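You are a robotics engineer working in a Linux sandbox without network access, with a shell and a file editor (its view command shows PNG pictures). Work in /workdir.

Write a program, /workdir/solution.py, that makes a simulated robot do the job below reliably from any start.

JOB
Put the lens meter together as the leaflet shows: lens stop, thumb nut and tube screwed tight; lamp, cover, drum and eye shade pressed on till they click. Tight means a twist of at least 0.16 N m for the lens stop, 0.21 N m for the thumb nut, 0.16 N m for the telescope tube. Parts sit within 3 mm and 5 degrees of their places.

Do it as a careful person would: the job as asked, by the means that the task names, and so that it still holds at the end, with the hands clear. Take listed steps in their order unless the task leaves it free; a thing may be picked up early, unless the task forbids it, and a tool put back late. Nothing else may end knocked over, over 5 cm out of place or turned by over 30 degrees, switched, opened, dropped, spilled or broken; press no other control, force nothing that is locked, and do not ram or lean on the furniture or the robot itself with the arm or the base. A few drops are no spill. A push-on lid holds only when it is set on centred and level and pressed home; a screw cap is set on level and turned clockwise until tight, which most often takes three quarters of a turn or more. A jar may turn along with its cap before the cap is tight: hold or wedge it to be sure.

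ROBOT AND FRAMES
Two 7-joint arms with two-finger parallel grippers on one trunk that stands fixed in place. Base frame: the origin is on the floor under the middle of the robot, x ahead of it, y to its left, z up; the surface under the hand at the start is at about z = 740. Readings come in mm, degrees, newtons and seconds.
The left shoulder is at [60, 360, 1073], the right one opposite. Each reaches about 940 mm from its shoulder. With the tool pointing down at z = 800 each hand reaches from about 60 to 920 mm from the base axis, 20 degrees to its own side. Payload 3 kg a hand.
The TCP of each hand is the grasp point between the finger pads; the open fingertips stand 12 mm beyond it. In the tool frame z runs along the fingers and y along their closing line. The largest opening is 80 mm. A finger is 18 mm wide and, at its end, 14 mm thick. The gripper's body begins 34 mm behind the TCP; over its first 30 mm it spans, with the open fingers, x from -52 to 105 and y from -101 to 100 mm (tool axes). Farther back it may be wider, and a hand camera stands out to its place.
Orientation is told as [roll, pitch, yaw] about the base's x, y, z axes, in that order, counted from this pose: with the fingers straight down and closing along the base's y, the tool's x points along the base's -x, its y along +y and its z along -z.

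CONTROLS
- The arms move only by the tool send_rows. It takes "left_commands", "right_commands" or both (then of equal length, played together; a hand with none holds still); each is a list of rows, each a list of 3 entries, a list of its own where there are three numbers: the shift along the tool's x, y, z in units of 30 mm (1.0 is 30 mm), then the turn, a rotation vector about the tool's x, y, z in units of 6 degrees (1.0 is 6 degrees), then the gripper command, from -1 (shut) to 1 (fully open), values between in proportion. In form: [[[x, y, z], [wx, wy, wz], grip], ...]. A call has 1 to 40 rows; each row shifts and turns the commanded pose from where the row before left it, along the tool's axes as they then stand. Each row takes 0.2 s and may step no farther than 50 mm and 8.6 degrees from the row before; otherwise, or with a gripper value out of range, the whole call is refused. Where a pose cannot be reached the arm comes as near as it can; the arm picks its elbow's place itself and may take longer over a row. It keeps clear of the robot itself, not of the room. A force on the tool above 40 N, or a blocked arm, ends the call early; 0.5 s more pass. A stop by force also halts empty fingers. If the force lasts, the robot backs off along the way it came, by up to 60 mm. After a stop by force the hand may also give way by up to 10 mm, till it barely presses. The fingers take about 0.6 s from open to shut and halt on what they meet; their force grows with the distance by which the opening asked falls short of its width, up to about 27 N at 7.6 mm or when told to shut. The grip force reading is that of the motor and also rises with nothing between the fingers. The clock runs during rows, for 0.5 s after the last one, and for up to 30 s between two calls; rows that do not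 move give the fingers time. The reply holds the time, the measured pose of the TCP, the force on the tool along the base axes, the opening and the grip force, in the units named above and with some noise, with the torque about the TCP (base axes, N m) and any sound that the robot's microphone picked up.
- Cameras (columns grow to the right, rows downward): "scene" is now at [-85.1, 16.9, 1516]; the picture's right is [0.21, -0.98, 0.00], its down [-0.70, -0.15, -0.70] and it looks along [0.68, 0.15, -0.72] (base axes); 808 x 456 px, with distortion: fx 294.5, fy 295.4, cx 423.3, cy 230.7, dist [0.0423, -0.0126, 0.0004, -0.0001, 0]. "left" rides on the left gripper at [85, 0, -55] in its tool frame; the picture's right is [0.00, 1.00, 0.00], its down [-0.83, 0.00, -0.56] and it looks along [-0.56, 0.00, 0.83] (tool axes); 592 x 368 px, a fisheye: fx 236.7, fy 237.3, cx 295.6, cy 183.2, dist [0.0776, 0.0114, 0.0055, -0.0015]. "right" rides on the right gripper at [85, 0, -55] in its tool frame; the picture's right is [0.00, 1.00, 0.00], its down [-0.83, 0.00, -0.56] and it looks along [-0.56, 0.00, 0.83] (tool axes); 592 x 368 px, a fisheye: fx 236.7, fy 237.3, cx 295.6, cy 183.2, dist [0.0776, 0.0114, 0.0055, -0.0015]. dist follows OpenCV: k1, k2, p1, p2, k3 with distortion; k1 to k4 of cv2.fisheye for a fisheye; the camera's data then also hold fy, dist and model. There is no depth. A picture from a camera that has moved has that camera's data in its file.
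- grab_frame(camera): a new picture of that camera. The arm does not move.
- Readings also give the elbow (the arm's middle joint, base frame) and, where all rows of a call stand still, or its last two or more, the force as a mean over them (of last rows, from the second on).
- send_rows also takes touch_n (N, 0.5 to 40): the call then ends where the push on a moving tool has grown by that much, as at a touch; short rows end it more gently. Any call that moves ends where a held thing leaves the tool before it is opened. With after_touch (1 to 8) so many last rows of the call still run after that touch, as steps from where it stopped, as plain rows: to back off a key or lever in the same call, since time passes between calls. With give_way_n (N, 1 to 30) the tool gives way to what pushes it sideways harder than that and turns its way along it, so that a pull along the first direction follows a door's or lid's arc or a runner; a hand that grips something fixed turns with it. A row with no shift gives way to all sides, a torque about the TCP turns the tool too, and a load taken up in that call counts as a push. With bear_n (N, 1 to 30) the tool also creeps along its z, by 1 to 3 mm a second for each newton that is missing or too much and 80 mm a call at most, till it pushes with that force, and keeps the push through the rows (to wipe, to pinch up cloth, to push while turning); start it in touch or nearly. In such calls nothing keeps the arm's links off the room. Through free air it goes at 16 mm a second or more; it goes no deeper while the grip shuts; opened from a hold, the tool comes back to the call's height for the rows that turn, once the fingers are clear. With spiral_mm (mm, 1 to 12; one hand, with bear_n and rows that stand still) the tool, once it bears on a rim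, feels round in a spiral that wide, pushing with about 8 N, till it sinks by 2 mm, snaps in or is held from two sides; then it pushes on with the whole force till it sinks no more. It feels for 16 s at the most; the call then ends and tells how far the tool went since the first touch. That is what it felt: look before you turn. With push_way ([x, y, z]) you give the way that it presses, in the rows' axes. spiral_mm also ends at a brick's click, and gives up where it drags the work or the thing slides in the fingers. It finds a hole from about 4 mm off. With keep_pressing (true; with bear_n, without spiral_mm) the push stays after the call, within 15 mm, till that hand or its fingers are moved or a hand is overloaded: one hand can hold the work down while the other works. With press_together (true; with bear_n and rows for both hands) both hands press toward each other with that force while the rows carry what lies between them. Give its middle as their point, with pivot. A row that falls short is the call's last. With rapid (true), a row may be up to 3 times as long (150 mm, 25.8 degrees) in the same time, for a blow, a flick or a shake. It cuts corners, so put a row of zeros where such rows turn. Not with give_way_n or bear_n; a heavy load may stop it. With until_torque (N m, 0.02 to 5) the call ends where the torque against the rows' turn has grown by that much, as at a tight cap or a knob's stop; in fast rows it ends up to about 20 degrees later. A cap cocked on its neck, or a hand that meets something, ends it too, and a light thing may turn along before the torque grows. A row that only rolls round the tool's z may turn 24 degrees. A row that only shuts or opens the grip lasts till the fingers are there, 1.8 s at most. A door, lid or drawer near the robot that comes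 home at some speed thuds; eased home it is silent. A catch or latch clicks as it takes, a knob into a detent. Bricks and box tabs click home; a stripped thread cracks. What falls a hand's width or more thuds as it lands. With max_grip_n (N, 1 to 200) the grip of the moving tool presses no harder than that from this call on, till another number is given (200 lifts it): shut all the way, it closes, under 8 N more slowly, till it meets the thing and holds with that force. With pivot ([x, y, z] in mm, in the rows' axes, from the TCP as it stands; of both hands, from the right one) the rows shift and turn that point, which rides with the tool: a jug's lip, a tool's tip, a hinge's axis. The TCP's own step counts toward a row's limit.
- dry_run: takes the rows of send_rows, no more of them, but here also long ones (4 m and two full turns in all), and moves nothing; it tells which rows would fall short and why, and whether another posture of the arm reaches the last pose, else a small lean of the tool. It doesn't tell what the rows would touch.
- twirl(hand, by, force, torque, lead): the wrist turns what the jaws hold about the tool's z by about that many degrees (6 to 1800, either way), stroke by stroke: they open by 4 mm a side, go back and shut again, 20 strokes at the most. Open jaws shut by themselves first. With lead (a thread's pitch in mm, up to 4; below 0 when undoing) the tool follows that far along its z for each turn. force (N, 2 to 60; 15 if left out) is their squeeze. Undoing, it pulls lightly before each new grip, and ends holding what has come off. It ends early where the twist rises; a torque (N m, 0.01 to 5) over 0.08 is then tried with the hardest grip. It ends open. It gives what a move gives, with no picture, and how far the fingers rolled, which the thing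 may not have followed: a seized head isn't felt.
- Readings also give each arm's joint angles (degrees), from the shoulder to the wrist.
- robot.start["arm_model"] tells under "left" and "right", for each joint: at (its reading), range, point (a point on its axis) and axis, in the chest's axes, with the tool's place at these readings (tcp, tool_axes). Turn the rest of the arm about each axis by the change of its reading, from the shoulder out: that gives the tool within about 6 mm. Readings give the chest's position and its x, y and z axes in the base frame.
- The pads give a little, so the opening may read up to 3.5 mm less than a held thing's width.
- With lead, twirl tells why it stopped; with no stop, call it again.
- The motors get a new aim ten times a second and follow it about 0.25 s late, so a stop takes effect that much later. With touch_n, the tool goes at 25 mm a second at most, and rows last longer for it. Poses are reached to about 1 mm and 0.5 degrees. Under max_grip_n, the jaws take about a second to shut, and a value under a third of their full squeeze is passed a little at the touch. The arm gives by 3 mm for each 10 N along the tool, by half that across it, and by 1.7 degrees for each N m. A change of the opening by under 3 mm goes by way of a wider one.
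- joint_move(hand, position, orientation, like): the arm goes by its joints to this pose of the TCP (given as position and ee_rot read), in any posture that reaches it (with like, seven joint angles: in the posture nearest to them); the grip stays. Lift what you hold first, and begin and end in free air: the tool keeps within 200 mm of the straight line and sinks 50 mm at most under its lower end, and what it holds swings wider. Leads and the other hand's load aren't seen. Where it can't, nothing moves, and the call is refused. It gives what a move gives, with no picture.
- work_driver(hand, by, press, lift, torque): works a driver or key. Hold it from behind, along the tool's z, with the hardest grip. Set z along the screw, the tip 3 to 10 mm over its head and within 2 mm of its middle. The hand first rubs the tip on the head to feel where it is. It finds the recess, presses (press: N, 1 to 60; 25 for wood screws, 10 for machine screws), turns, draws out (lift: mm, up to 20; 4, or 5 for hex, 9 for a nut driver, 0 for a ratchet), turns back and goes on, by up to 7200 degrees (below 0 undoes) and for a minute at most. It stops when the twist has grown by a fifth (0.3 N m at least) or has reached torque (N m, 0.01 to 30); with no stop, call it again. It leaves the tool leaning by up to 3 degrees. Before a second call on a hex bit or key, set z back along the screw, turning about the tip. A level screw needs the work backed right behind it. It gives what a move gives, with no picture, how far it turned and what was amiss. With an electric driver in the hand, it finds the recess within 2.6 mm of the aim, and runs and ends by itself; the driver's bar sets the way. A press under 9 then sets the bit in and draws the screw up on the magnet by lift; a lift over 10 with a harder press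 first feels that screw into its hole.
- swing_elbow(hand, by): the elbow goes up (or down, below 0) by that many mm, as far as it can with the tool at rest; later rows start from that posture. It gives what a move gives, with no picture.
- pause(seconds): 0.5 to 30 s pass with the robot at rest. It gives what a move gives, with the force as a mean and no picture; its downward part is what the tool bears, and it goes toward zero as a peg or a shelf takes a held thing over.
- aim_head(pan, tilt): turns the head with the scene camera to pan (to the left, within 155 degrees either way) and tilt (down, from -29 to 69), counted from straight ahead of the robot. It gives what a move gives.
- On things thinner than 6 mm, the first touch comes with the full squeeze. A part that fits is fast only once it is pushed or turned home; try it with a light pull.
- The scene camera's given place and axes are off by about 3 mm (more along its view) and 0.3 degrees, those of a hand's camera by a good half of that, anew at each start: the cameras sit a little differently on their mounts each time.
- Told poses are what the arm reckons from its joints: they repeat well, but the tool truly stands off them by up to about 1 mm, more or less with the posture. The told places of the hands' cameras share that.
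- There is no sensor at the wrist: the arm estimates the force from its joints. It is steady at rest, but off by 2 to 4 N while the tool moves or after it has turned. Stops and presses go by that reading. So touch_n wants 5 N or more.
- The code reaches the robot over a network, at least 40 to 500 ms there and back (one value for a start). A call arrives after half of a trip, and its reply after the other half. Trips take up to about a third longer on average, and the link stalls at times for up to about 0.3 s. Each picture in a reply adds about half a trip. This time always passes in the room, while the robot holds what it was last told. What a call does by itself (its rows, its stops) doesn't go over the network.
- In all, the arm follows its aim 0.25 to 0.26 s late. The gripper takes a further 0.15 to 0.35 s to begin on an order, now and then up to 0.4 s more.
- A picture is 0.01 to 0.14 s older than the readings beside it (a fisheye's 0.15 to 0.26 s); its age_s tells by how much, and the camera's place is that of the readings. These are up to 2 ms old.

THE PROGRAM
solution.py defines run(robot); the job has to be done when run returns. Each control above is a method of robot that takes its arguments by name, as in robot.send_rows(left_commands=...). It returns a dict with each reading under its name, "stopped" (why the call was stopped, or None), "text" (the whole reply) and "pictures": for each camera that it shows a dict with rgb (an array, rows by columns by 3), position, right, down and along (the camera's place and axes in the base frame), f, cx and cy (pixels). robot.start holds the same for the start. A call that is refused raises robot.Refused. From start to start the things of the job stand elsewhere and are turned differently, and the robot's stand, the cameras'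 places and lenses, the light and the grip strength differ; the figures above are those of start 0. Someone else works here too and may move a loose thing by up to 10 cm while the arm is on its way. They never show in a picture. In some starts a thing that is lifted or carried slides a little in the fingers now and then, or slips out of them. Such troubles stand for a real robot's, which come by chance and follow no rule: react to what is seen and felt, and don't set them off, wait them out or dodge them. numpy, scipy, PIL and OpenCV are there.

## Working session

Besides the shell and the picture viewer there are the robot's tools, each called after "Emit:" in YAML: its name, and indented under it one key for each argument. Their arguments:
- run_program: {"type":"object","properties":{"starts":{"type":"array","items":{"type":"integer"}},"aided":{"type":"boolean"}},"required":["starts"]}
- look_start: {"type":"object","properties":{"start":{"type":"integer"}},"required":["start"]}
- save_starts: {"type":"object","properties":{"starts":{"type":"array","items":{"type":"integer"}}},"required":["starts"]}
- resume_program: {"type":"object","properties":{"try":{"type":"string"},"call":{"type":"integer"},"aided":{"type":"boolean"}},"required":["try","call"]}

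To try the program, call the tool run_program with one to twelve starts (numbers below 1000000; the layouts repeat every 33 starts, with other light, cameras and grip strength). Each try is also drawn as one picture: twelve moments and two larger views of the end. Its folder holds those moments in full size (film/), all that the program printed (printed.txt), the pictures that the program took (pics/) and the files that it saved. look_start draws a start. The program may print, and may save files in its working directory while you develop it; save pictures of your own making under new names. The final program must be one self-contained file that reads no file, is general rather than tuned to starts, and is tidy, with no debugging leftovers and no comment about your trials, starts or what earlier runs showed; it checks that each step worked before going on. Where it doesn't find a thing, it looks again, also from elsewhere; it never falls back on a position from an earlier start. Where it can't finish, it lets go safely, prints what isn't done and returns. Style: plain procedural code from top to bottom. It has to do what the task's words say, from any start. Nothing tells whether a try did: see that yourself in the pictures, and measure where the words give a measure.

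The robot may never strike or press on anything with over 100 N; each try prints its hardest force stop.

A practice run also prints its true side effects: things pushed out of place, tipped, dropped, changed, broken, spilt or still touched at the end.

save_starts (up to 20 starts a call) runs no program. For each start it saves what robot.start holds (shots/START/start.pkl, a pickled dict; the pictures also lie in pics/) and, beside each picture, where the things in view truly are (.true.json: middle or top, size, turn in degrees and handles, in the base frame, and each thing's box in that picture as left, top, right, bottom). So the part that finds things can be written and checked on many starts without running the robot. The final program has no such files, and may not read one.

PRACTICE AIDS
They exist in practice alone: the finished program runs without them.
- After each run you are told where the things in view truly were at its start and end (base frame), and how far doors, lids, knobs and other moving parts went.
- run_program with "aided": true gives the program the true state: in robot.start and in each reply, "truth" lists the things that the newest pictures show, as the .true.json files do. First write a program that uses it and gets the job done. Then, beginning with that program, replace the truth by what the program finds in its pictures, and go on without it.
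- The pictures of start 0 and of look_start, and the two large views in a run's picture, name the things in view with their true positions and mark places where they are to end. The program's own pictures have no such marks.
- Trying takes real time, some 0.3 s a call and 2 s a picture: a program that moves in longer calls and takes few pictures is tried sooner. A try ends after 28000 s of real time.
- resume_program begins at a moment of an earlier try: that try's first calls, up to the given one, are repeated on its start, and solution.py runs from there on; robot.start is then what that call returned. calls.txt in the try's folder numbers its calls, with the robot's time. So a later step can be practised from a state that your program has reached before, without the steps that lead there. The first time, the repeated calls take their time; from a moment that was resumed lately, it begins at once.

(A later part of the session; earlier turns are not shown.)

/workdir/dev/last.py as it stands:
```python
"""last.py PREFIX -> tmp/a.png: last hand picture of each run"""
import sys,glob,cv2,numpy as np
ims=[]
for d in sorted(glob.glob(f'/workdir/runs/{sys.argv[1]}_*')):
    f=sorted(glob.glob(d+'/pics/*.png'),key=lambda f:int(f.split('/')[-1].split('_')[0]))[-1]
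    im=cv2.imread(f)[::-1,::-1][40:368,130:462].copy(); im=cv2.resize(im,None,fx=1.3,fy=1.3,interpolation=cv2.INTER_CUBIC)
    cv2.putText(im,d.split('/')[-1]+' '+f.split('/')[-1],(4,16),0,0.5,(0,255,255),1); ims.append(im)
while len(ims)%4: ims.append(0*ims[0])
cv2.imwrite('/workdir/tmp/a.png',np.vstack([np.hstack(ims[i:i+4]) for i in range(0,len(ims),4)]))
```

Emit:
run_program:
  starts: [165,166,167,168,169,170,171,172,173,174,175,176]

```text
start 165: the program ran to its end; ended at 1332 s after 758 calls; force stops 0; side effects: none; picture: runs/033_start165/film.png
truly, at the start (base frame, mm): meter base middle [733.0, 152.0, 823.0], turned -86.0 degrees; battery middle [831.0, 274.0, 764.0], turned 104.0 degrees; battery middle [522.0, 260.0, 764.0], turned 116.0 degrees; axis wheel middle [655.0, 454.0, 746.0], turned 101.0 degrees; marker pad middle [583.0, 125.0, 747.0], turned -143.0 degrees; lens table middle [912.0, 356.0, 749.0], turned 20.0 degrees; marker arm middle [580.0, 14.0, 750.0], turned -55.0 degrees; marker pin middle [691.0, -26.0, 753.0], turned 165.0 degrees; marker pin middle [645.0, 10.0, 753.0], turned 149.0 degrees; marker pin middle [761.0, 361.0, 753.0], turned 177.0 degrees; telescope bridge middle [713.0, -105.0, 753.0], turned 86.0 degrees; eyepiece middle [740.0, -15.0, 756.0], turned 162.0 degrees; battery cover middle [724.0, 279.0, 751.0], turned -11.0 degrees; target lamp middle [891.0, 475.0, 752.0], turned 133.0 degrees; lens stop middle [579.0, 187.0, 762.0], turned -115.0 degrees; power drum middle [705.0, 378.0, 750.0], turned 167.0 degrees
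truly, at the end (base frame, mm): meter base middle [733.0, 152.0, 823.0], turned -87.0 degrees; axis wheel middle [727.0, 152.0, 786.0], turned 73.0 degrees; marker pad middle [695.0, 92.0, 787.0], turned -87.0 degrees; lens table middle [763.0, 154.0, 837.0], turned -86.0 degrees; marker arm middle [709.0, 93.0, 821.0], turned -87.0 degrees; marker pin middle [675.0, 91.0, 823.0], turned 128.0 degrees; marker pin middle [694.0, 93.0, 824.0], turned 112.0 degrees; marker pin middle [713.0, 93.0, 824.0], turned 180.0 degrees; telescope bridge middle [767.0, 154.0, 878.0], turned -87.0 degrees; eyepiece middle [726.0, 152.0, 913.0], turned 85.0 degrees; battery cover middle [662.0, 191.0, 792.0], turned 93.0 degrees; lens stop middle [726.0, 152.0, 815.0], turned -112.0 degrees; power drum middle [719.0, 206.0, 790.0], turned 110.0 degrees; thumb nut middle [804.0, 157.0, 898.0], turned 179.0 degrees; telescope tube middle [726.0, 152.0, 889.0], turned -47.0 degrees; eye shade middle [726.0, 152.0, 931.0], turned 85.0 degrees
Setback: the lamp is not where it was.
Setback: the table slipped.
All done.

start 166: the program ran to its end; ended at 1222 s after 677 calls; force stops 0; side effects: none; picture: runs/033_start166/film.png
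truly, at the start (base frame, mm): meter base middle [666.0, -42.0, 823.0], turned 7.0 degrees; battery middle [526.0, 63.0, 764.0], turned 158.0 degrees; battery middle [549.0, 16.0, 764.0], turned -114.0 degrees; axis wheel middle [784.0, 194.0, 746.0], turned -68.0 degrees; marker pad middle [601.0, 109.0, 747.0], turned 154.0 degrees; lens table middle [741.0, 331.0, 749.0], turned -175.0 degrees; marker arm middle [505.0, -100.0, 750.0], turned 98.0 degrees; marker pin middle [706.0, 264.0, 753.0], turned -70.0 degrees; marker pin middle [684.0, 132.0, 753.0], turned -171.0 degrees; marker pin middle [716.0, 106.0, 753.0], turned 36.0 degrees; telescope bridge middle [624.0, -334.0, 753.0], turned -2.0 degrees; eyepiece middle [509.0, -161.0, 756.0], turned 129.0 degrees; battery cover middle [509.0, -47.0, 751.0], turned 2.0 degrees; target lamp middle [574.0, 356.0, 752.0], turned 41.0 degrees; lens stop middle [582.0, 231.0, 762.0], turned -71.0 degrees; power drum middle [638.0, 190.0, 750.0], turned 98.0 degrees
truly, at the end (base frame, mm): meter base middle [666.0, -42.0, 823.0], turned 7.0 degrees; axis wheel middle [667.0, -49.0, 786.0], turned -41.0 degrees; marker pad middle [729.0, -76.0, 787.0], turned 7.0 degrees; lens table middle [663.0, -13.0, 837.0], turned -172.0 degrees; marker arm middle [727.0, -63.0, 821.0], turned 7.0 degrees; marker pin middle [727.0, -58.0, 824.0], turned -152.0 degrees; marker pin middle [729.0, -77.0, 824.0], turned 157.0 degrees; marker pin middle [731.0, -96.0, 823.0], turned 26.0 degrees; telescope bridge middle [663.0, -9.0, 878.0], turned 8.0 degrees; eyepiece middle [668.0, -50.0, 913.0], turned 133.0 degrees; battery cover middle [632.0, -116.0, 792.0], turned 7.0 degrees; lens stop middle [667.0, -49.0, 815.0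], turned -34.0 degrees; power drum middle [614.0, -60.0, 790.0], turned 113.0 degrees; thumb nut middle [657.0, 28.0, 898.0], turned -90.0 degrees; telescope tube middle [668.0, -49.0, 889.0], turned 157.0 degrees; eye shade middle [668.0, -50.0, 931.0], turned -49.0 degrees
Setback: the bridge slipped.
Setback: the nut is not where it was.
All done.

start 167: the program ran to its end; ended at 1017 s after 617 calls; force stops 0; side effects: none; picture: runs/033_start167/film.png
truly, at the start (base frame, mm): meter base middle [684.0, 52.0, 823.0], turned -84.0 degrees; battery middle [499.0, 422.0, 764.0], turned 35.0 degrees; battery middle [511.0, 55.0, 764.0], turned -148.0 degrees; axis wheel middle [788.0, 217.0, 746.0], turned 126.0 degrees; marker pad middle [836.0, 331.0, 747.0], turned -120.0 degrees; lens table middle [625.0, 202.0, 749.0], turned 26.0 degrees; marker arm middle [502.0, -311.0, 750.0], turned 89.0 degrees; marker pin middle [686.0, 262.0, 753.0], turned 175.0 degrees; marker pin middle [478.0, 124.0, 753.0], turned -109.0 degrees; marker pin middle [482.0, -79.0, 753.0], turned -152.0 degrees; telescope bridge middle [685.0, -141.0, 753.0], turned -80.0 degrees; eyepiece middle [545.0, -54.0, 756.0], turned 79.0 degrees; battery cover middle [761.0, 305.0, 751.0], turned 41.0 degrees; target lamp middle [650.0, 330.0, 752.0], turned 6.0 degrees; lens stop middle [602.0, 342.0, 762.0], turned -152.0 degrees; power drum middle [538.0, 120.0, 750.0], turned 110.0 degrees
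truly, at the end (base frame, mm): meter base middle [684.0, 52.0, 823.0], turned -84.0 degrees; axis wheel middle [678.0, 51.0, 786.0], turned 163.0 degrees; marker pad middle [649.0, -10.0, 787.0], turned -84.0 degrees; lens table middle [714.0, 55.0, 837.0], turned 97.0 degrees; marker arm middle [663.0, -8.0, 821.0], turned -84.0 degrees; marker pin middle [630.0, -12.0, 823.0], turned -167.0 degrees; marker pin middle [668.0, -7.0, 824.0], turned -153.0 degrees; marker pin middle [649.0, -9.0, 824.0], turned -175.0 degrees; telescope bridge middle [718.0, 56.0, 878.0], turned -84.0 degrees; eyepiece middle [677.0, 51.0, 913.0], turned 75.0 degrees; battery cover middle [611.0, 87.0, 792.0], turned 96.0 degrees; lens stop middle [677.0, 52.0, 815.0], turned -176.0 degrees; power drum middle [667.0, 105.0, 790.0], turned 86.0 degrees; thumb nut middle [755.0, 60.0, 898.0], turned 158.0 degrees; telescope tube middle [677.0, 51.0, 889.0], turned -51.0 degrees; eye shade middle [677.0, 51.0, 931.0], turned -140.0 degrees
Setback: the nut is not where it was.
All done.

start 168: the program ran to its end; ended at 1306 s after 675 calls; force stops 0; side effects: none; picture: runs/033_start168/film.png
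truly, at the start (base frame, mm): meter base middle [689.0, -16.0, 823.0], turned -94.0 degrees; battery middle [486.0, 47.0, 764.0], turned 105.0 degrees; battery middle [533.0, 65.0, 764.0], turned 179.0 degrees; axis wheel middle [649.0, 139.0, 746.0], turned -107.0 degrees; marker pad middle [831.0, 301.0, 747.0], turned -113.0 degrees; lens table middle [695.0, 244.0, 749.0], turned -53.0 degrees; marker arm middle [539.0, -155.0, 750.0], turned -48.0 degrees; marker pin middle [599.0, -180.0, 753.0], turned 83.0 degrees; marker pin middle [714.0, 165.0, 753.0], turned 116.0 degrees; marker pin middle [565.0, -93.0, 753.0], turned -102.0 degrees; telescope bridge middle [557.0, -277.0, 753.0], turned 163.0 degrees; eyepiece middle [710.0, -178.0, 756.0], turned -58.0 degrees; battery cover middle [584.0, 154.0, 751.0], turned -86.0 degrees; target lamp middle [798.0, 104.0, 752.0], turned 85.0 degrees; lens stop middle [611.0, 276.0, 762.0], turned 20.0 degrees; power drum middle [743.0, 115.0, 750.0], turned 9.0 degrees
truly, at the end (base frame, mm): meter base middle [689.0, -15.0, 823.0], turned -94.0 degrees; axis wheel middle [682.0, -15.0, 786.0], turned -81.0 degrees; marker pad middle [643.0, -71.0, 787.0], turned 86.0 degrees; lens table middle [718.0, -18.0, 837.0], turned 86.0 degrees; marker arm middle [657.0, -71.0, 821.0], turned -94.0 degrees; marker pin middle [661.0, -72.0, 824.0], turned 138.0 degrees; marker pin middle [643.0, -71.0, 824.0], turned 152.0 degrees; marker pin middle [624.0, -68.0, 823.0], turned 12.0 degrees; telescope bridge middle [723.0, -18.0, 878.0], turned -94.0 degrees; eyepiece middle [682.0, -15.0, 913.0], turned -93.0 degrees; battery cover middle [623.0, 32.0, 792.0], turned -94.0 degrees; lens stop middle [682.0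, -15.0, 815.0], turned -3.0 degrees; power drum middle [682.0, 39.0, 790.0], turned 45.0 degrees; thumb nut middle [760.0, -21.0, 898.0], turned -17.0 degrees; telescope tube middle [682.0, -15.0, 889.0], turned 84.0 degrees; eye shade middle [682.0, -15.0, 931.0], turned -8.0 degrees
Setback: the tube is not where it was.
All done.

start 169: the program ran to its end; ended at 1006 s after 579 calls; force stops 0; side effects: none; picture: runs/033_start169/film.png
truly, at the start (base frame, mm): meter base middle [664.0, -110.0, 823.0], turned -90.0 degrees; battery middle [739.0, -2.0, 764.0], turned -101.0 degrees; battery middle [566.0, 196.0, 764.0], turned 73.0 degrees; axis wheel middle [520.0, -68.0, 746.0], turned -39.0 degrees; marker pad middle [765.0, 100.0, 747.0], turned 111.0 degrees; lens table middle [674.0, 50.0, 749.0], turned 58.0 degrees; marker arm middle [628.0, -442.0, 750.0], turned -10.0 degrees; marker pin middle [746.0, 159.0, 753.0], turned -54.0 degrees; marker pin middle [690.0, 140.0, 753.0], turned -71.0 degrees; marker pin middle [761.0, 54.0, 753.0], turned 176.0 degrees; telescope bridge middle [622.0, -277.0, 753.0], turned -28.0 degrees; eyepiece middle [502.0, -439.0, 756.0], turned 9.0 degrees; battery cover middle [582.0, 48.0, 751.0], turned 75.0 degrees; target lamp middle [573.0, 137.0, 752.0], turned -94.0 degrees; lens stop middle [645.0, 151.0, 762.0], turned 160.0 degrees; power drum middle [841.0, 168.0, 750.0], turned 154.0 degrees
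truly, at the end (base frame, mm): meter base middle [664.0, -110.0, 823.0], turned -90.0 degrees; axis wheel middle [657.0, -110.0, 786.0], turned -29.0 degrees; marker pad middle [621.0, -168.0, 787.0], turned -90.0 degrees; lens table middle [694.0, -110.0, 837.0], turned 90.0 degrees; marker arm middle [636.0, -168.0, 821.0], turned -90.0 degrees; marker pin middle [622.0, -168.0, 824.0], turned -36.0 degrees; marker pin middle [640.0, -168.0, 824.0], turned -55.0 degrees; marker pin middle [603.0, -168.0, 823.0], turned 101.0 degrees; telescope bridge middle [697.0, -110.0, 878.0], turned -90.0 degrees; eyepiece middle [657.0, -111.0, 913.0], turned 38.0 degrees; battery cover middle [595.0, -67.0, 792.0], turned 90.0 degrees; lens stop middle [657.0, -110.0, 815.0], turned 150.0 degrees; power drum middle [653.0, -56.0, 790.0], turned 103.0 degrees; thumb nut middle [735.0, -110.0, 898.0], turned -93.0 degrees; telescope tube middle [657.0, -111.0, 889.0], turned 131.0 degrees; eye shade middle [657.0, -111.0, 931.0], turned 23.0 degrees
All done.

start 170: the program ran to its end; ended at 1202 s after 600 calls; force stops 0; side effects: none; picture: runs/033_start170/film.png
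truly, at the start (base frame, mm): meter base middle [635.0, -72.0, 823.0], turned -83.0 degrees; battery middle [418.0, 99.0, 764.0], turned 8.0 degrees; battery middle [632.0, 193.0, 764.0], turned 135.0 degrees; axis wheel middle [738.0, 97.0, 746.0], turned -99.0 degrees; marker pad middle [823.0, 118.0, 747.0], turned 149.0 degrees; lens table middle [562.0, 55.0, 749.0], turned 180.0 degrees; marker arm middle [589.0, -196.0, 750.0], turned -96.0 degrees; marker pin middle [547.0, 225.0, 753.0], turned 76.0 degrees; marker pin middle [648.0, 74.0, 753.0], turned -135.0 degrees; marker pin middle [612.0, 291.0, 753.0], turned -86.0 degrees; telescope bridge middle [549.0, -271.0, 753.0], turned -87.0 degrees; eyepiece middle [448.0, -267.0, 756.0], turned 69.0 degrees; battery cover middle [475.0, -44.0, 751.0], turned -172.0 degrees; target lamp middle [505.0, 11.0, 752.0], turned -144.0 degrees; lens stop middle [639.0, 245.0, 762.0], turned 160.0 degrees; power drum middle [575.0, 133.0, 750.0], turned 168.0 degrees
truly, at the end (base frame, mm): meter base middle [635.0, -72.0, 823.0], turned -83.0 degrees; axis wheel middle [628.0, -73.0, 786.0], turned -50.0 degrees; marker pad middle [600.0, -136.0, 787.0], turned 97.0 degrees; lens table middle [664.0, -69.0, 837.0], turned 97.0 degrees; marker arm middle [614.0, -134.0, 821.0], turned -83.0 degrees; marker pin middle [619.0, -133.0, 824.0], turned 46.0 degrees; marker pin middle [600.0, -135.0, 824.0], turned -180.0 degrees; marker pin middle [581.0, -138.0, 823.0], turned -59.0 degrees; telescope bridge middle [668.0, -68.0, 878.0], turned -83.0 degrees; eyepiece middle [628.0, -73.0, 913.0], turned 86.0 degrees; battery cover middle [561.0, -38.0, 792.0], turned -83.0 degrees; lens stop middle [628.0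, -73.0, 815.0], turned 137.0 degrees; power drum middle [617.0, -20.0, 790.0], turned 135.0 degrees; thumb nut middle [705.0, -63.0, 898.0], turned -131.0 degrees; telescope tube middle [628.0, -72.0, 889.0], turned 82.0 degrees; eye shade middle [628.0, -73.0, 931.0], turned -81.0 degrees
All done.

start 171: the program ran to its end; ended at 2179 s after 873 calls; force stops 0; side effects: none; picture: runs/033_start171/film.png
truly, at the start (base frame, mm): meter base middle [616.0, -343.0, 823.0], turned 91.0 degrees; battery middle [602.0, -79.0, 764.0], turned 174.0 degrees; battery middle [698.0, -224.0, 764.0], turned 174.0 degrees; axis wheel middle [760.0, -187.0, 746.0], turned -173.0 degrees; marker pad middle [778.0, -12.0, 747.0], turned 69.0 degrees; lens table middle [535.0, -85.0, 749.0], turned 66.0 degrees; marker arm middle [464.0, -418.0, 750.0], turned -146.0 degrees; marker pin middle [521.0, -231.0, 753.0], turned 140.0 degrees; marker pin middle [487.0, -308.0, 753.0], turned 13.0 degrees; marker pin middle [618.0, -132.0, 753.0], turned -121.0 degrees; telescope bridge middle [607.0, -587.0, 753.0], turned 177.0 degrees; eyepiece middle [613.0, -697.0, 756.0], turned 140.0 degrees; battery cover middle [569.0, -208.0, 751.0], turned -113.0 degrees; target lamp middle [709.0, -49.0, 752.0], turned -89.0 degrees; lens stop middle [607.0, -21.0, 762.0], turned -79.0 degrees; power drum middle [635.0, -189.0, 750.0], turned -111.0 degrees
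truly, at the end (base frame, mm): meter base middle [613.0, -343.0, 823.0], turned 89.0 degrees; axis wheel middle [619.0, -343.0, 786.0], turned -47.0 degrees; marker pad middle [655.0, -287.0, 787.0], turned -91.0 degrees; lens table middle [582.0, -343.0, 837.0], turned -91.0 degrees; marker arm middle [642.0, -286.0, 821.0], turned 89.0 degrees; marker pin middle [655.0, -287.0, 824.0], turned 168.0 degrees; marker pin middle [674.0, -287.0, 823.0], turned -36.0 degrees; marker pin middle [637.0, -287.0, 824.0], turned -170.0 degrees; telescope bridge middle [579.0, -342.0, 878.0], turned 89.0 degrees; eyepiece middle [619.0, -343.0, 913.0], turned 169.0 degrees; battery cover middle [681.0, -388.0, 792.0], turned -91.0 degrees; lens stop middle [620.0, -344.0, 815.0], turned -89.0 degrees; power drum middle [623.0, -398.0, 790.0], turned -152.0 degrees; thumb nut middle [542.0, -342.0, 898.0], turned 40.0 degrees; telescope tube middle [620.0, -343.0, 889.0], turned -53.0 degrees; eye shade middle [619.0, -343.0, 931.0], turned 0.0 degrees
Setback: no hand can take the battery to its place.
Setback: the arm is not where it was.
Setback: the bridge slipped.
All done.

start 172: the program ran to its end; ended at 1302 s after 710 calls; force stops 0; side effects: none; picture: runs/033_start172/film.png
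truly, at the start (base frame, mm): meter base middle [603.0, 62.0, 823.0], turned -91.0 degrees; battery middle [759.0, 166.0, 764.0], turned -75.0 degrees; battery middle [612.0, 212.0, 764.0], turned -171.0 degrees; axis wheel middle [563.0, 328.0, 746.0], turned -103.0 degrees; marker pad middle [655.0, -66.0, 747.0], turned -64.0 degrees; lens table middle [759.0, 292.0, 749.0], turned 6.0 degrees; marker arm middle [476.0, -298.0, 750.0], turned 76.0 degrees; marker pin middle [681.0, 241.0, 753.0], turned 13.0 degrees; marker pin middle [589.0, 253.0, 753.0], turned 47.0 degrees; marker pin middle [653.0, 346.0, 753.0], turned -140.0 degrees; telescope bridge middle [536.0, -159.0, 753.0], turned -70.0 degrees; eyepiece middle [431.0, -177.0, 756.0], turned -91.0 degrees; battery cover middle [763.0, 349.0, 751.0], turned 24.0 degrees; target lamp middle [456.0, 54.0, 752.0], turned 149.0 degrees; lens stop middle [700.0, 200.0, 762.0], turned 18.0 degrees; power drum middle [533.0, 181.0, 750.0], turned -119.0 degrees
truly, at the end (base frame, mm): meter base middle [604.0, 63.0, 823.0], turned -91.0 degrees; axis wheel middle [598.0, 63.0, 786.0], turned -127.0 degrees; marker pad middle [561.0, 7.0, 787.0], turned 89.0 degrees; lens table middle [634.0, 62.0, 837.0], turned -91.0 degrees; marker arm middle [574.0, 6.0, 821.0], turned -91.0 degrees; marker pin middle [579.0, 6.0, 824.0], turned 9.0 degrees; marker pin middle [560.0, 6.0, 824.0], turned 51.0 degrees; marker pin middle [542.0, 7.0, 823.0], turned -170.0 degrees; telescope bridge middle [637.0, 62.0, 878.0], turned -91.0 degrees; eyepiece middle [596.0, 63.0, 913.0], turned -82.0 degrees; battery cover middle [536.0, 108.0, 792.0], turned -91.0 degrees; lens stop middle [597.0, 63.0, 815.0],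 turned 56.0 degrees; power drum middle [594.0, 117.0, 790.0], turned -141.0 degrees; thumb nut middle [675.0, 61.0, 898.0], turned 88.0 degrees; telescope tube middle [597.0, 63.0, 889.0], turned 42.0 degrees; eye shade middle [596.0, 63.0, 931.0], turned -175.0 degrees
Setback: the lamp is not where it was.
Setback: the shade slipped.
All done.

start 173: the program ran to its end; ended at 1164 s after 661 calls; force stops 0; side effects: none; picture: runs/033_start173/film.png
truly, at the start (base frame, mm): meter base middle [659.0, -4.0, 823.0], turned -88.0 degrees; battery middle [579.0, 232.0, 764.0], turned 123.0 degrees; battery middle [484.0, 277.0, 764.0], turned -67.0 degrees; axis wheel middle [507.0, -34.0, 746.0], turned -166.0 degrees; marker pad middle [819.0, 81.0, 747.0], turned -104.0 degrees; lens table middle [788.0, 302.0, 749.0], turned -159.0 degrees; marker arm middle [744.0, -378.0, 750.0], turned -36.0 degrees; marker pin middle [707.0, 112.0, 753.0], turned -125.0 degrees; marker pin middle [703.0, -175.0, 753.0], turned -16.0 degrees; telescope bridge middle [553.0, -215.0, 753.0], turned -133.0 degrees; eyepiece middle [593.0, -364.0, 756.0], turned 105.0 degrees; battery cover middle [579.0, 138.0, 751.0], turned -90.0 degrees; target lamp middle [611.0, 191.0, 752.0], turned 61.0 degrees; lens stop middle [519.0, 45.0, 762.0], turned 7.0 degrees; power drum middle [684.0, 164.0, 750.0], turned -150.0 degrees; thumb nut middle [739.0, -273.0, 747.0], turned 171.0 degrees
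truly, at the end (base frame, mm): meter base middle [661.0, -3.0, 823.0], turned -90.0 degrees; axis wheel middle [654.0, -4.0, 786.0], turned 114.0 degrees; marker pad middle [620.0, -61.0, 787.0], turned -90.0 degrees; lens table middle [691.0, -3.0, 837.0], turned 90.0 degrees; marker arm middle [633.0, -61.0, 821.0], turned -90.0 degrees; marker pin middle [619.0, -61.0, 824.0], turned 88.0 degrees; marker pin middle [600.0, -61.0, 823.0], turned -35.0 degrees; marker pin middle [638.0, -61.0, 824.0], turned -76.0 degrees; telescope bridge middle [695.0, -3.0, 878.0], turned -90.0 degrees; eyepiece middle [653.0, -3.0, 913.0], turned 134.0 degrees; battery cover middle [591.0, 40.0, 792.0], turned -89.0 degrees; lens stop middle [654.0, -3.0, 815.0], turned 7.0 degrees; power drum middle [649.0, 51.0, 790.0], turned -161.0 degrees; thumb nut middle [732.0, -3.0, 898.0], turned 159.0 degrees; telescope tube middle [654.0, -3.0, 889.0], turned 131.0 degrees; eye shade middle [653.0, -3.0, 931.0], turned 2.0 degrees
Setback: the table is not where it was.
All done.

start 174: the program ran to its end; ended at 755 s after 259 calls; force stops 0; side effects: none; picture: runs/033_start174/film.png
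truly, at the start (base frame, mm): meter base middle [788.0, -17.0, 823.0], turned -87.0 degrees; battery middle [930.0, 258.0, 764.0], turned -127.0 degrees; battery middle [662.0, 278.0, 764.0], turned -35.0 degrees; axis wheel middle [779.0, 246.0, 746.0], turned 82.0 degrees; marker pad middle [816.0, 126.0, 747.0], turned -84.0 degrees; lens table middle [628.0, 338.0, 749.0], turned 2.0 degrees; marker arm middle [592.0, 30.0, 750.0], turned 151.0 degrees; marker pin middle [786.0, 86.0, 753.0], turned -30.0 degrees; marker pin middle [705.0, 87.0, 753.0], turned 123.0 degrees; marker pin middle [689.0, 191.0, 753.0], turned 100.0 degrees; telescope bridge middle [711.0, -225.0, 753.0], turned 96.0 degrees; eyepiece middle [598.0, -306.0, 756.0], turned 167.0 degrees; battery cover middle [634.0, -108.0, 751.0], turned 162.0 degrees; target lamp middle [648.0, 53.0, 752.0], turned 79.0 degrees; lens stop middle [738.0, 165.0, 762.0], turned 127.0 degrees; power drum middle [885.0, 118.0, 750.0], turned -100.0 degrees
truly, at the end (base frame, mm): meter base middle [788.0, -17.0, 823.0], turned -87.0 degrees; battery middle [977.0, 244.0, 747.0], turned -107.0 degrees; battery middle [717.0, 34.0, 772.0], turned -53.0 degrees; axis wheel middle [779.0, 246.0, 746.0], turned 82.0 degrees; marker pad middle [816.0, 126.0, 747.0], turned -84.0 degrees; lens table middle [628.0, 338.0, 749.0], turned 2.0 degrees; marker arm middle [592.0, 30.0, 750.0], turned 151.0 degrees; marker pin middle [786.0, 86.0, 753.0], turned -30.0 degrees; telescope bridge middle [711.0, -225.0, 753.0], turned 96.0 degrees; eyepiece middle [598.0, -306.0, 756.0], turned 167.0 degrees; battery cover middle [634.0, -108.0, 751.0], turned 162.0 degrees; target lamp middle [781.0, -18.0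, 805.0], turned 41.0 degrees; lens stop middle [738.0, 165.0, 762.0], turned 127.0 degrees; power drum middle [885.0, 118.0, 750.0], turned -100.0 degrees; thumb nut middle [747.0, -336.0, 747.0], turned -87.0 degrees; telescope tube middle [797.0, -136.0, 762.0], turned 150.0 degrees
Setback: the battery slipped.
Setback: no hand can take the battery to its place.
Setback: no hand can take the battery to its place.
Setback: no hand can take the battery to its place.
Setback: no hand can take the battery to its place.
Setback: no hand can take the battery to its place.
Setback: no hand can take the battery to its place.
Stopped: the battery could not be fitted.
Not done: the battery is not fitted; the wheel is not fitted; the cover is not fitted; the drum is not fitted; the stop is not fitted; the table is not fitted; the pad is not fitted; the arm is not fitted; the pin is not fitted; the pin is not fitted; the pin is not fitted; the bridge is not fitted; the nut is not fitted; the tube is not fitted; the eyepiece is not fitted; the shade is not fitted.

start 175: the program ran to its end; ended at 1191 s after 669 calls; force stops 1, the hardest at 40 N; side effects: none; picture: runs/033_start175/film.png
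truly, at the start (base frame, mm): meter base middle [714.0, 90.0, 823.0], turned -90.0 degrees; battery middle [614.0, 420.0, 764.0], turned 105.0 degrees; battery middle [916.0, 304.0, 764.0], turned -92.0 degrees; axis wheel middle [669.0, 341.0, 746.0], turned -94.0 degrees; marker pad middle [816.0, 276.0, 747.0], turned 145.0 degrees; lens table middle [896.0, 396.0, 749.0], turned -149.0 degrees; marker arm middle [619.0, -44.0, 750.0], turned 100.0 degrees; marker pin middle [763.0, 212.0, 753.0], turned 122.0 degrees; marker pin middle [736.0, 317.0, 753.0], turned 107.0 degrees; marker pin middle [617.0, 356.0, 753.0], turned -59.0 degrees; telescope bridge middle [559.0, 95.0, 753.0], turned -167.0 degrees; eyepiece middle [659.0, -178.0, 756.0], turned 175.0 degrees; battery cover middle [639.0, 208.0, 751.0], turned 180.0 degrees; target lamp middle [791.0, 339.0, 752.0], turned -129.0 degrees; lens stop middle [854.0, 189.0, 762.0], turned 96.0 degrees; power drum middle [705.0, -20.0, 750.0], turned 107.0 degrees
truly, at the end (base frame, mm): meter base middle [715.0, 91.0, 823.0], turned -91.0 degrees; axis wheel middle [709.0, 91.0, 786.0], turned 35.0 degrees; marker pad middle [673.0, 34.0, 787.0], turned -91.0 degrees; lens table middle [746.0, 91.0, 837.0], turned 90.0 degrees; marker arm middle [686.0, 33.0, 821.0], turned -91.0 degrees; marker pin middle [654.0, 34.0, 823.0], turned 169.0 degrees; marker pin middle [673.0, 34.0, 824.0], turned 55.0 degrees; marker pin middle [692.0, 34.0, 824.0], turned -56.0 degrees; telescope bridge middle [749.0, 90.0, 878.0], turned -91.0 degrees; eyepiece middle [708.0, 91.0, 913.0], turned -166.0 degrees; battery cover middle [647.0, 134.0, 792.0], turned 89.0 degrees; target lamp middle [708.0, 91.0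, 805.0], turned -128.0 degrees; lens stop middle [708.0, 91.0, 815.0], turned 146.0 degrees; power drum middle [705.0, 145.0, 790.0], turned -24.0 degrees; thumb nut middle [786.0, 90.0, 898.0], turned 126.0 degrees; telescope tube middle [709.0, 90.0, 889.0], turned 172.0 degrees
Setback: the arm is not where it was.
All done.

start 176: the program ran to its end; ended at 2060 s after 921 calls; force stops 0; side effects: none; picture: runs/033_start176/film.png
truly, at the start (base frame, mm): meter base middle [511.0, 232.0, 823.0], turned -89.0 degrees; battery middle [533.0, 347.0, 764.0], turned -175.0 degrees; battery middle [504.0, 431.0, 764.0], turned 54.0 degrees; axis wheel middle [353.0, 213.0, 746.0], turned 180.0 degrees; marker pad middle [601.0, 497.0, 747.0], turned -115.0 degrees; lens table middle [709.0, 457.0, 749.0], turned 120.0 degrees; marker arm middle [495.0, 94.0, 750.0], turned -94.0 degrees; marker pin middle [317.0, 328.0, 753.0], turned -35.0 degrees; marker pin middle [767.0, 315.0, 753.0], turned -7.0 degrees; marker pin middle [542.0, 411.0, 753.0], turned -8.0 degrees; telescope bridge middle [487.0, 20.0, 753.0], turned 81.0 degrees; eyepiece middle [366.0, -5.0, 756.0], turned 37.0 degrees; battery cover middle [444.0, 501.0, 751.0], turned 95.0 degrees; target lamp middle [385.0, 139.0, 752.0], turned 105.0 degrees; lens stop middle [454.0, 393.0, 762.0], turned -154.0 degrees; power drum middle [608.0, 110.0, 750.0], turned 169.0 degrees
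truly, at the end (base frame, mm): meter base middle [511.0, 232.0, 823.0], turned -91.0 degrees; axis wheel middle [505.0, 232.0, 786.0], turned 129.0 degrees; marker pad middle [468.0, 175.0, 787.0], turned -91.0 degrees; lens table middle [541.0, 231.0, 837.0], turned 89.0 degrees; marker arm middle [482.0, 174.0, 821.0], turned -91.0 degrees; marker pin middle [487.0, 175.0, 824.0], turned -57.0 degrees; marker pin middle [449.0, 175.0, 823.0], turned 155.0 degrees; marker pin middle [468.0, 175.0, 824.0], turned -35.0 degrees; telescope bridge middle [544.0, 231.0, 878.0], turned -91.0 degrees; eyepiece middle [504.0, 232.0, 913.0], turned 36.0 degrees; battery cover middle [442.0, 276.0, 792.0], turned 89.0 degrees; lens stop middle [504.0, 232.0, 815.0], turned -45.0 degrees; power drum middle [500.0, 286.0, 790.0], turned 152.0 degrees; thumb nut middle [582.0, 231.0, 898.0], turned -20.0 degrees; telescope tube middle [503.0, 232.0, 889.0], turned 154.0 degrees; eye shade middle [504.0, 232.0, 931.0], turned -150.0 degrees
Setback: the drum slipped.
Setback: the pin is not where it was.
All done.
```

```bash
cd /workdir && python dev/last.py 033
```

```text
(no output)
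```

View /workdir/tmp/a.png

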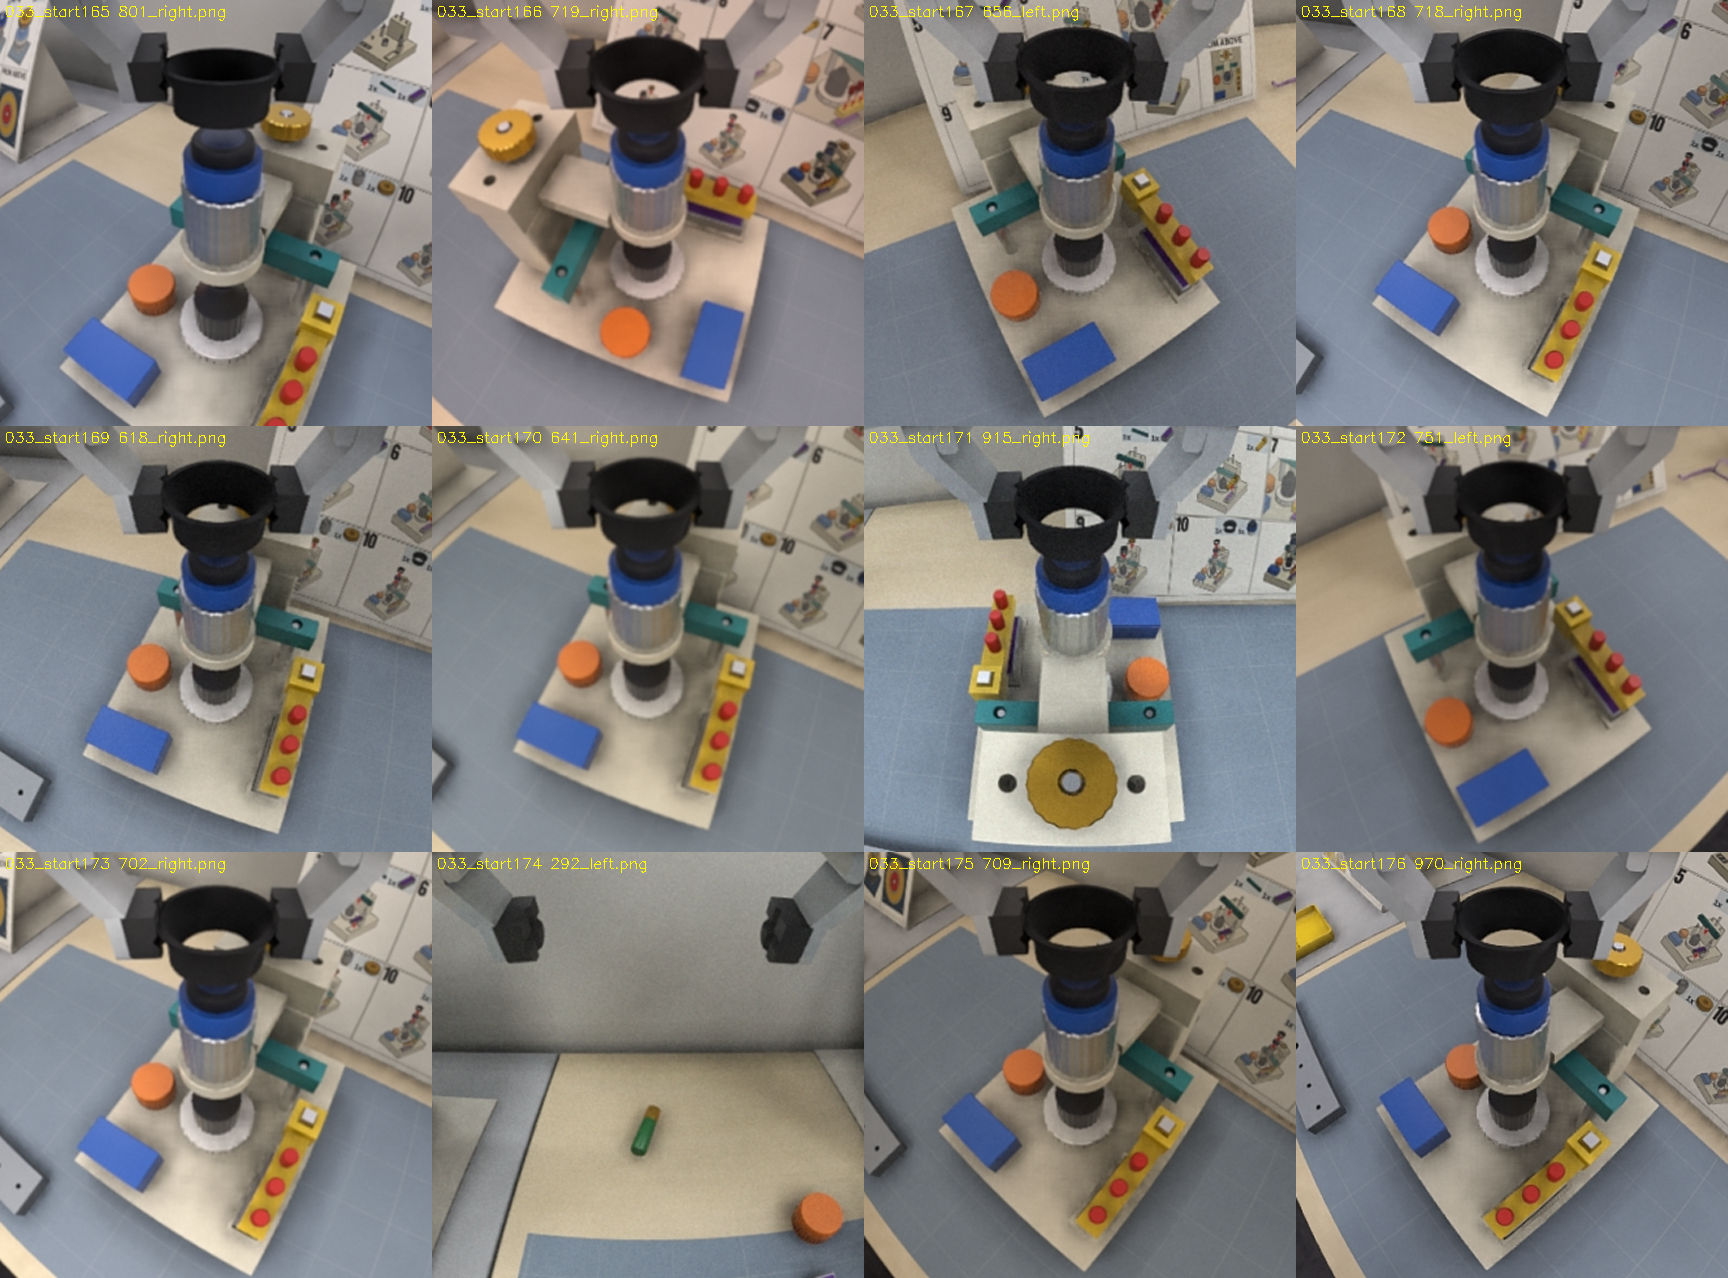

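View /workdir/runs/033_start174/film.png

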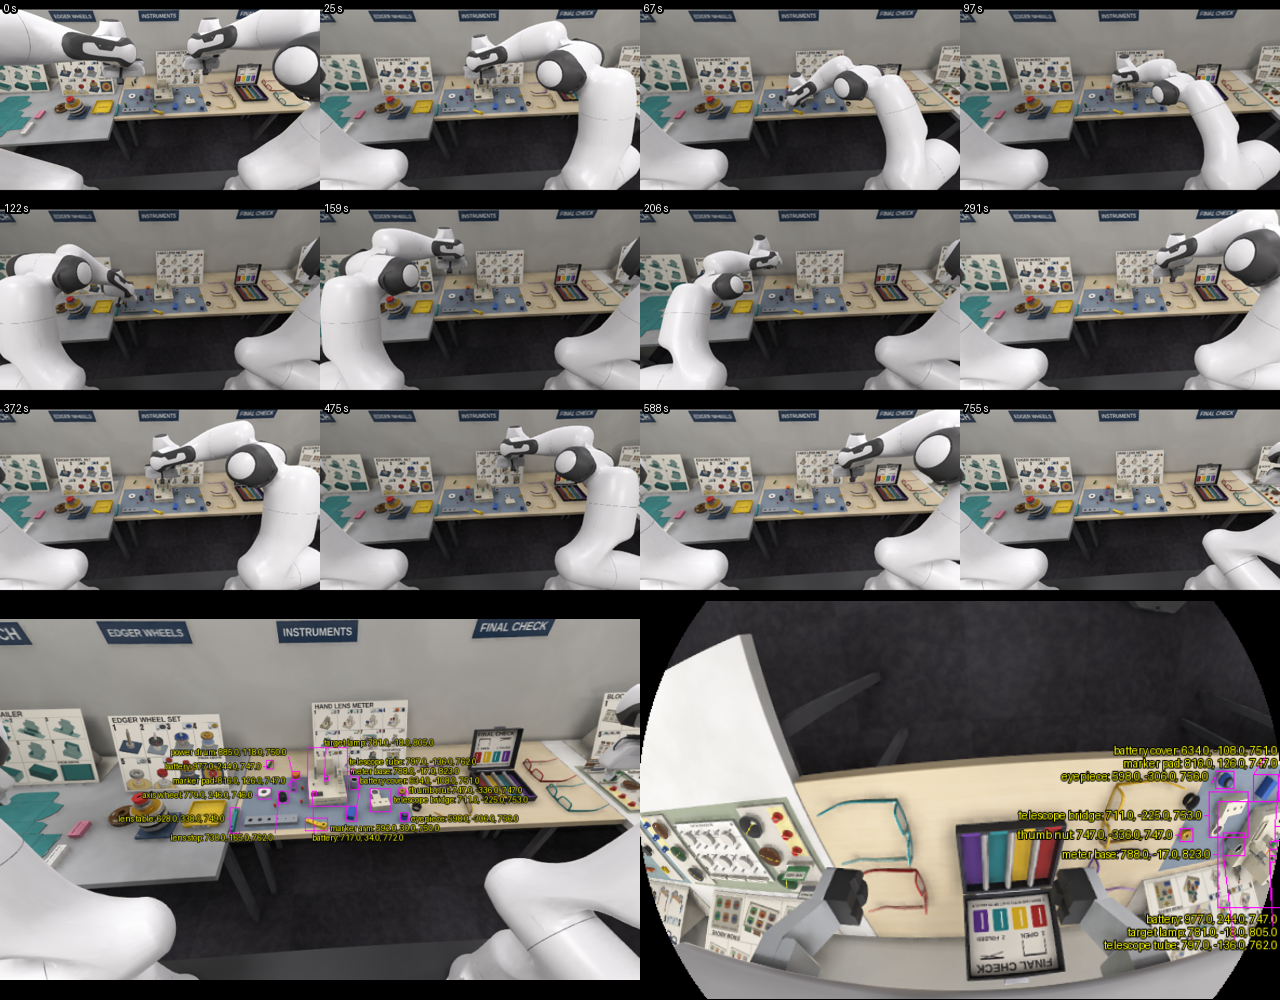

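```bash
cd /workdir && cat dev/env.py | head -60; cat dev/u7.py; ls runs/023_start42/ck_* | head -30; ls runs/033_start175/film
```

```text
import glob, pickle, json, sys, os, time
for _f in sorted(glob.glob('/workdir/src/[a-z]_*.py')): exec(compile(open(_f).read(), _f, 'exec'))
np.set_printoptions(precision=2, suppress=True, linewidth=170)
def grid(ims, n):
    h=max(i.shape[0] for i in ims); w=max(i.shape[1] for i in ims)
    ims=[cv2.copyMakeBorder(np.ascontiguousarray(i),0,h-i.shape[0],0,w-i.shape[1],cv2.BORDER_CONSTANT) for i in ims]
    while len(ims)%n: ims.append(np.zeros_like(ims[0]))
    return np.vstack([np.hstack(ims[i:i+n]) for i in range(0,len(ims),n)])
def lab(im,t):
    im=np.ascontiguousarray(im); cv2.putText(im,str(t),(3,14),0,0.45,(0,0,0),3); cv2.putText(im,str(t),(3,14),0,0.45,(0,255,255),1); return im
def rd(r,h):
    T=shift(*r[h+'_position']); T[:3,:3]=Rotation.from_euler('xyz',r[h+'_ee_rot'],degrees=True).as_matrix(); return T@DOWN
KIND={'meter base':'base','battery':'battery','axis wheel':'wheel','marker pad':'pad','lens table':'table','marker arm':'arm','marker pin':'pin','telescope bridge':'bridge','eyepiece':'eyepiece','battery cover':'cover','target lamp':'lamp','lens stop':'stop','power drum':'drum','thumb nut':'nut'}
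def true_pose(t):
    k=KIND[t['name']]
    return k, shift(t['centre'][0],t['centre'][1],t['foot_top_z'][0])@turn(z=t['yaw'])@shift(0,{'arm':33,'bridge':38.5}.get(k,0))
def truths(s):
    th={(t['name'],tuple(t['centre'])):t for f in glob.glob(f'/workdir/shots/{s%33}/pics/*.true.json') for t in json.load(open(f))['things']}
    return [true_pose(t) for t in th.values()]
def init(s):
    import types
    d=pickle.load(open(f'/workdir/shots/{s}/start.pkl','rb')); NOW.clear()
    return d,wake(types.SimpleNamespace(start=d))
def load8(s):
    def T(p,R):
        M=shift(*p); M[:3,:3]=R; return M
    return [dict(make_view(h,p,T(*q) if q else NOW['chest'],w),tag=t) for t,h,p,q,_,w in pickle.load(open(f'/workdir/runs/008_start{s}/pics.pkl','rb'))]
def draw(view,items,size=None,pad=8,screens=None,z=2):
    uvs=[outline(view,s,T,[own_hand(view)] if screens is None else screens)[1] for s,T in items]
    uv=np.vstack(uvs+[np.zeros((0,2))]); lo=np.zeros(2,int); hi=np.array(view['rgb'].shape[1::-1])
    if size and len(uv):
        lo=np.maximum(uv.min(0)-pad,0).astype(int); hi=(uv.max(0)+pad).astype(int)
    if size: z=size/max(hi-lo)
    im=cv2.resize(np.uint8(view['rgb'])[lo[1]:hi[1],lo[0]:hi[0],::-1],None,fx=z,fy=z,interpolation=cv2.INTER_CUBIC)
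    for u in (uv-lo+0.5)*z-0.5: cv2.circle(im,tuple((u*16).astype(int)),9,(255,0,255),-1,cv2.LINE_AA,4)
    return np.ascontiguousarray(im[::-1,::-1])
S8=(0,1,2,4,6,9,11,31)
def note(*a,**k): pass
note_reply=note_view=note_miss=show=note
def world(s):
    "room from start pictures + truth"
    d,vs=init(s); NOW['mat']=pickle.load(open('/workdir/tmp/rooms.pkl','rb'))[s][0]
    NOW['reading']=d; NOW['chest']=shift(*d['chest position']); NOW['arms']={h:dict(d['arm_model'][h],tool=inverse(NOW['chest'])@tool(h)) for h in HANDS}
    tr=truths(s); NOW['base']=[T for k,T in tr if k=='base'][0]; NOW['loose']=[dict(kind=k,pose=T) for k,T in tr if k!='base']; NOW['fitted']=[]; NOW['hand']='left'; fix_leaf(s)
class Views(dict):
    def __getitem__(self,n):
        v=dict.__getitem__(self,n); return dict(v,rgb=np.float32(cv2.imdecode(v['rgb'],1)))
def load(run):
    d=glob.glob(f'/workdir/runs/{run}')[0]; V=Views(); f=open(d+'/views.bin','rb')
    try:
        while 1: v=pickle.load(f); V[v['n']]=v
    except EOFError: pass
    _,S,N=pickle.load(open(d+'/views.pkl','rb')); NOW.clear(); NOW.update(N,creases={}); return V,S
def state(run,n):
    d=glob.glob(f'/workdir/runs/{run}')[0]; k=max(m for m in [int(f.split('_')[-1][:-4]) for f in glob.glob(d+'/ck_*')] if m<=n)
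    NOW.update(pickle.load(open(f'{d}/ck_{k}.pkl','rb'))[0])
    if 'leaflets' not in pickle.load(open(f'{d}/ck_{k}.pkl','rb'))[0]: fix_leaf(int(d.split('start')[-1]))
def fix_leaf(s):
    note_mat(NOW['mat']); NOW['leaflets'][0]=NOW['mat']@pickle.load(open('/workdir/tmp/leafrel.pkl','rb'))[s%33]
"""u7.py SEED COUNT: turn-over routes at random layouts/steps"""
from t14 import *
def case(seed):
    rng=np.random.default_rng(seed); s=int(rng.integers(33)); real_world(s); j=int(rng.integers(len(STEPS)))
    for kind,seat,e in STEPS[:j+1]:
        c=[p for p in NOW['loose'] if p['kind']==kind]
        if not c: return None
        NOW['loose']=[q for q in NOW['loose'] if q is not c[0]]; NOW['fitted'].append((kind,seat))
    NOW['fitted'].pop(); R=rests(kind); r=int(rng.integers(1,len(R))); H=relief()[0]
    while 1:
        P=shift(*c[0]['pose'][:2,3]+rng.normal(0,40,2),740)@turn(z=rng.uniform(0,360))@R[r]; h=H[cells(carry(P,corners(kind)))]
        if h.max()<741 and h.min()>739: break
    p=dict(kind=kind,pose=P); NOW['loose'].append(p); return s,p,seat
if __name__=='__main__':
  for seed in (range(int(sys.argv[1]),int(sys.argv[1])+int(sys.argv[2])) if sys.argv[1]!='ids' else map(int,sys.argv[2:])):
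    c=case(seed)
    if not c: continue
    s,p,seat=c; t=time.time(); k=p['kind']; m=plan(p,seat) or plan_shove(p); mid=carry(p['pose'],middle(k))
    print(seed,s,brief(k,m),'mat',carry(inverse(NOW['mat']),mid).round(),'base',carry(inverse(NOW['base']),mid).round(),'up',p['pose'][2,:3],NOW['mat'][:2,3].round(),round(time.time()-t),flush=True)
runs/023_start42/ck_114.pkl
runs/023_start42/ck_133.pkl
runs/023_start42/ck_19.pkl
runs/023_start42/ck_237.pkl
runs/023_start42/ck_256.pkl
runs/023_start42/ck_291.pkl
runs/023_start42/ck_312.pkl
runs/023_start42/ck_331.pkl
runs/023_start42/ck_352.pkl
runs/023_start42/ck_37.pkl
runs/023_start42/ck_371.pkl
runs/023_start42/ck_393.pkl
runs/023_start42/ck_57.pkl
runs/023_start42/ck_649.pkl
runs/023_start42/ck_716.pkl
runs/023_start42/ck_724.pkl
runs/023_start42/ck_76.pkl
runs/023_start42/ck_772.pkl
runs/023_start42/ck_95.pkl
00_0s.png
01_67s.png
02_89s.png
03_128s.png
04_214s.png
05_300s.png
06_370s.png
07_510s.png
08_723s.png
09_944s.png
10_1047s.png
11_1191s.png
```

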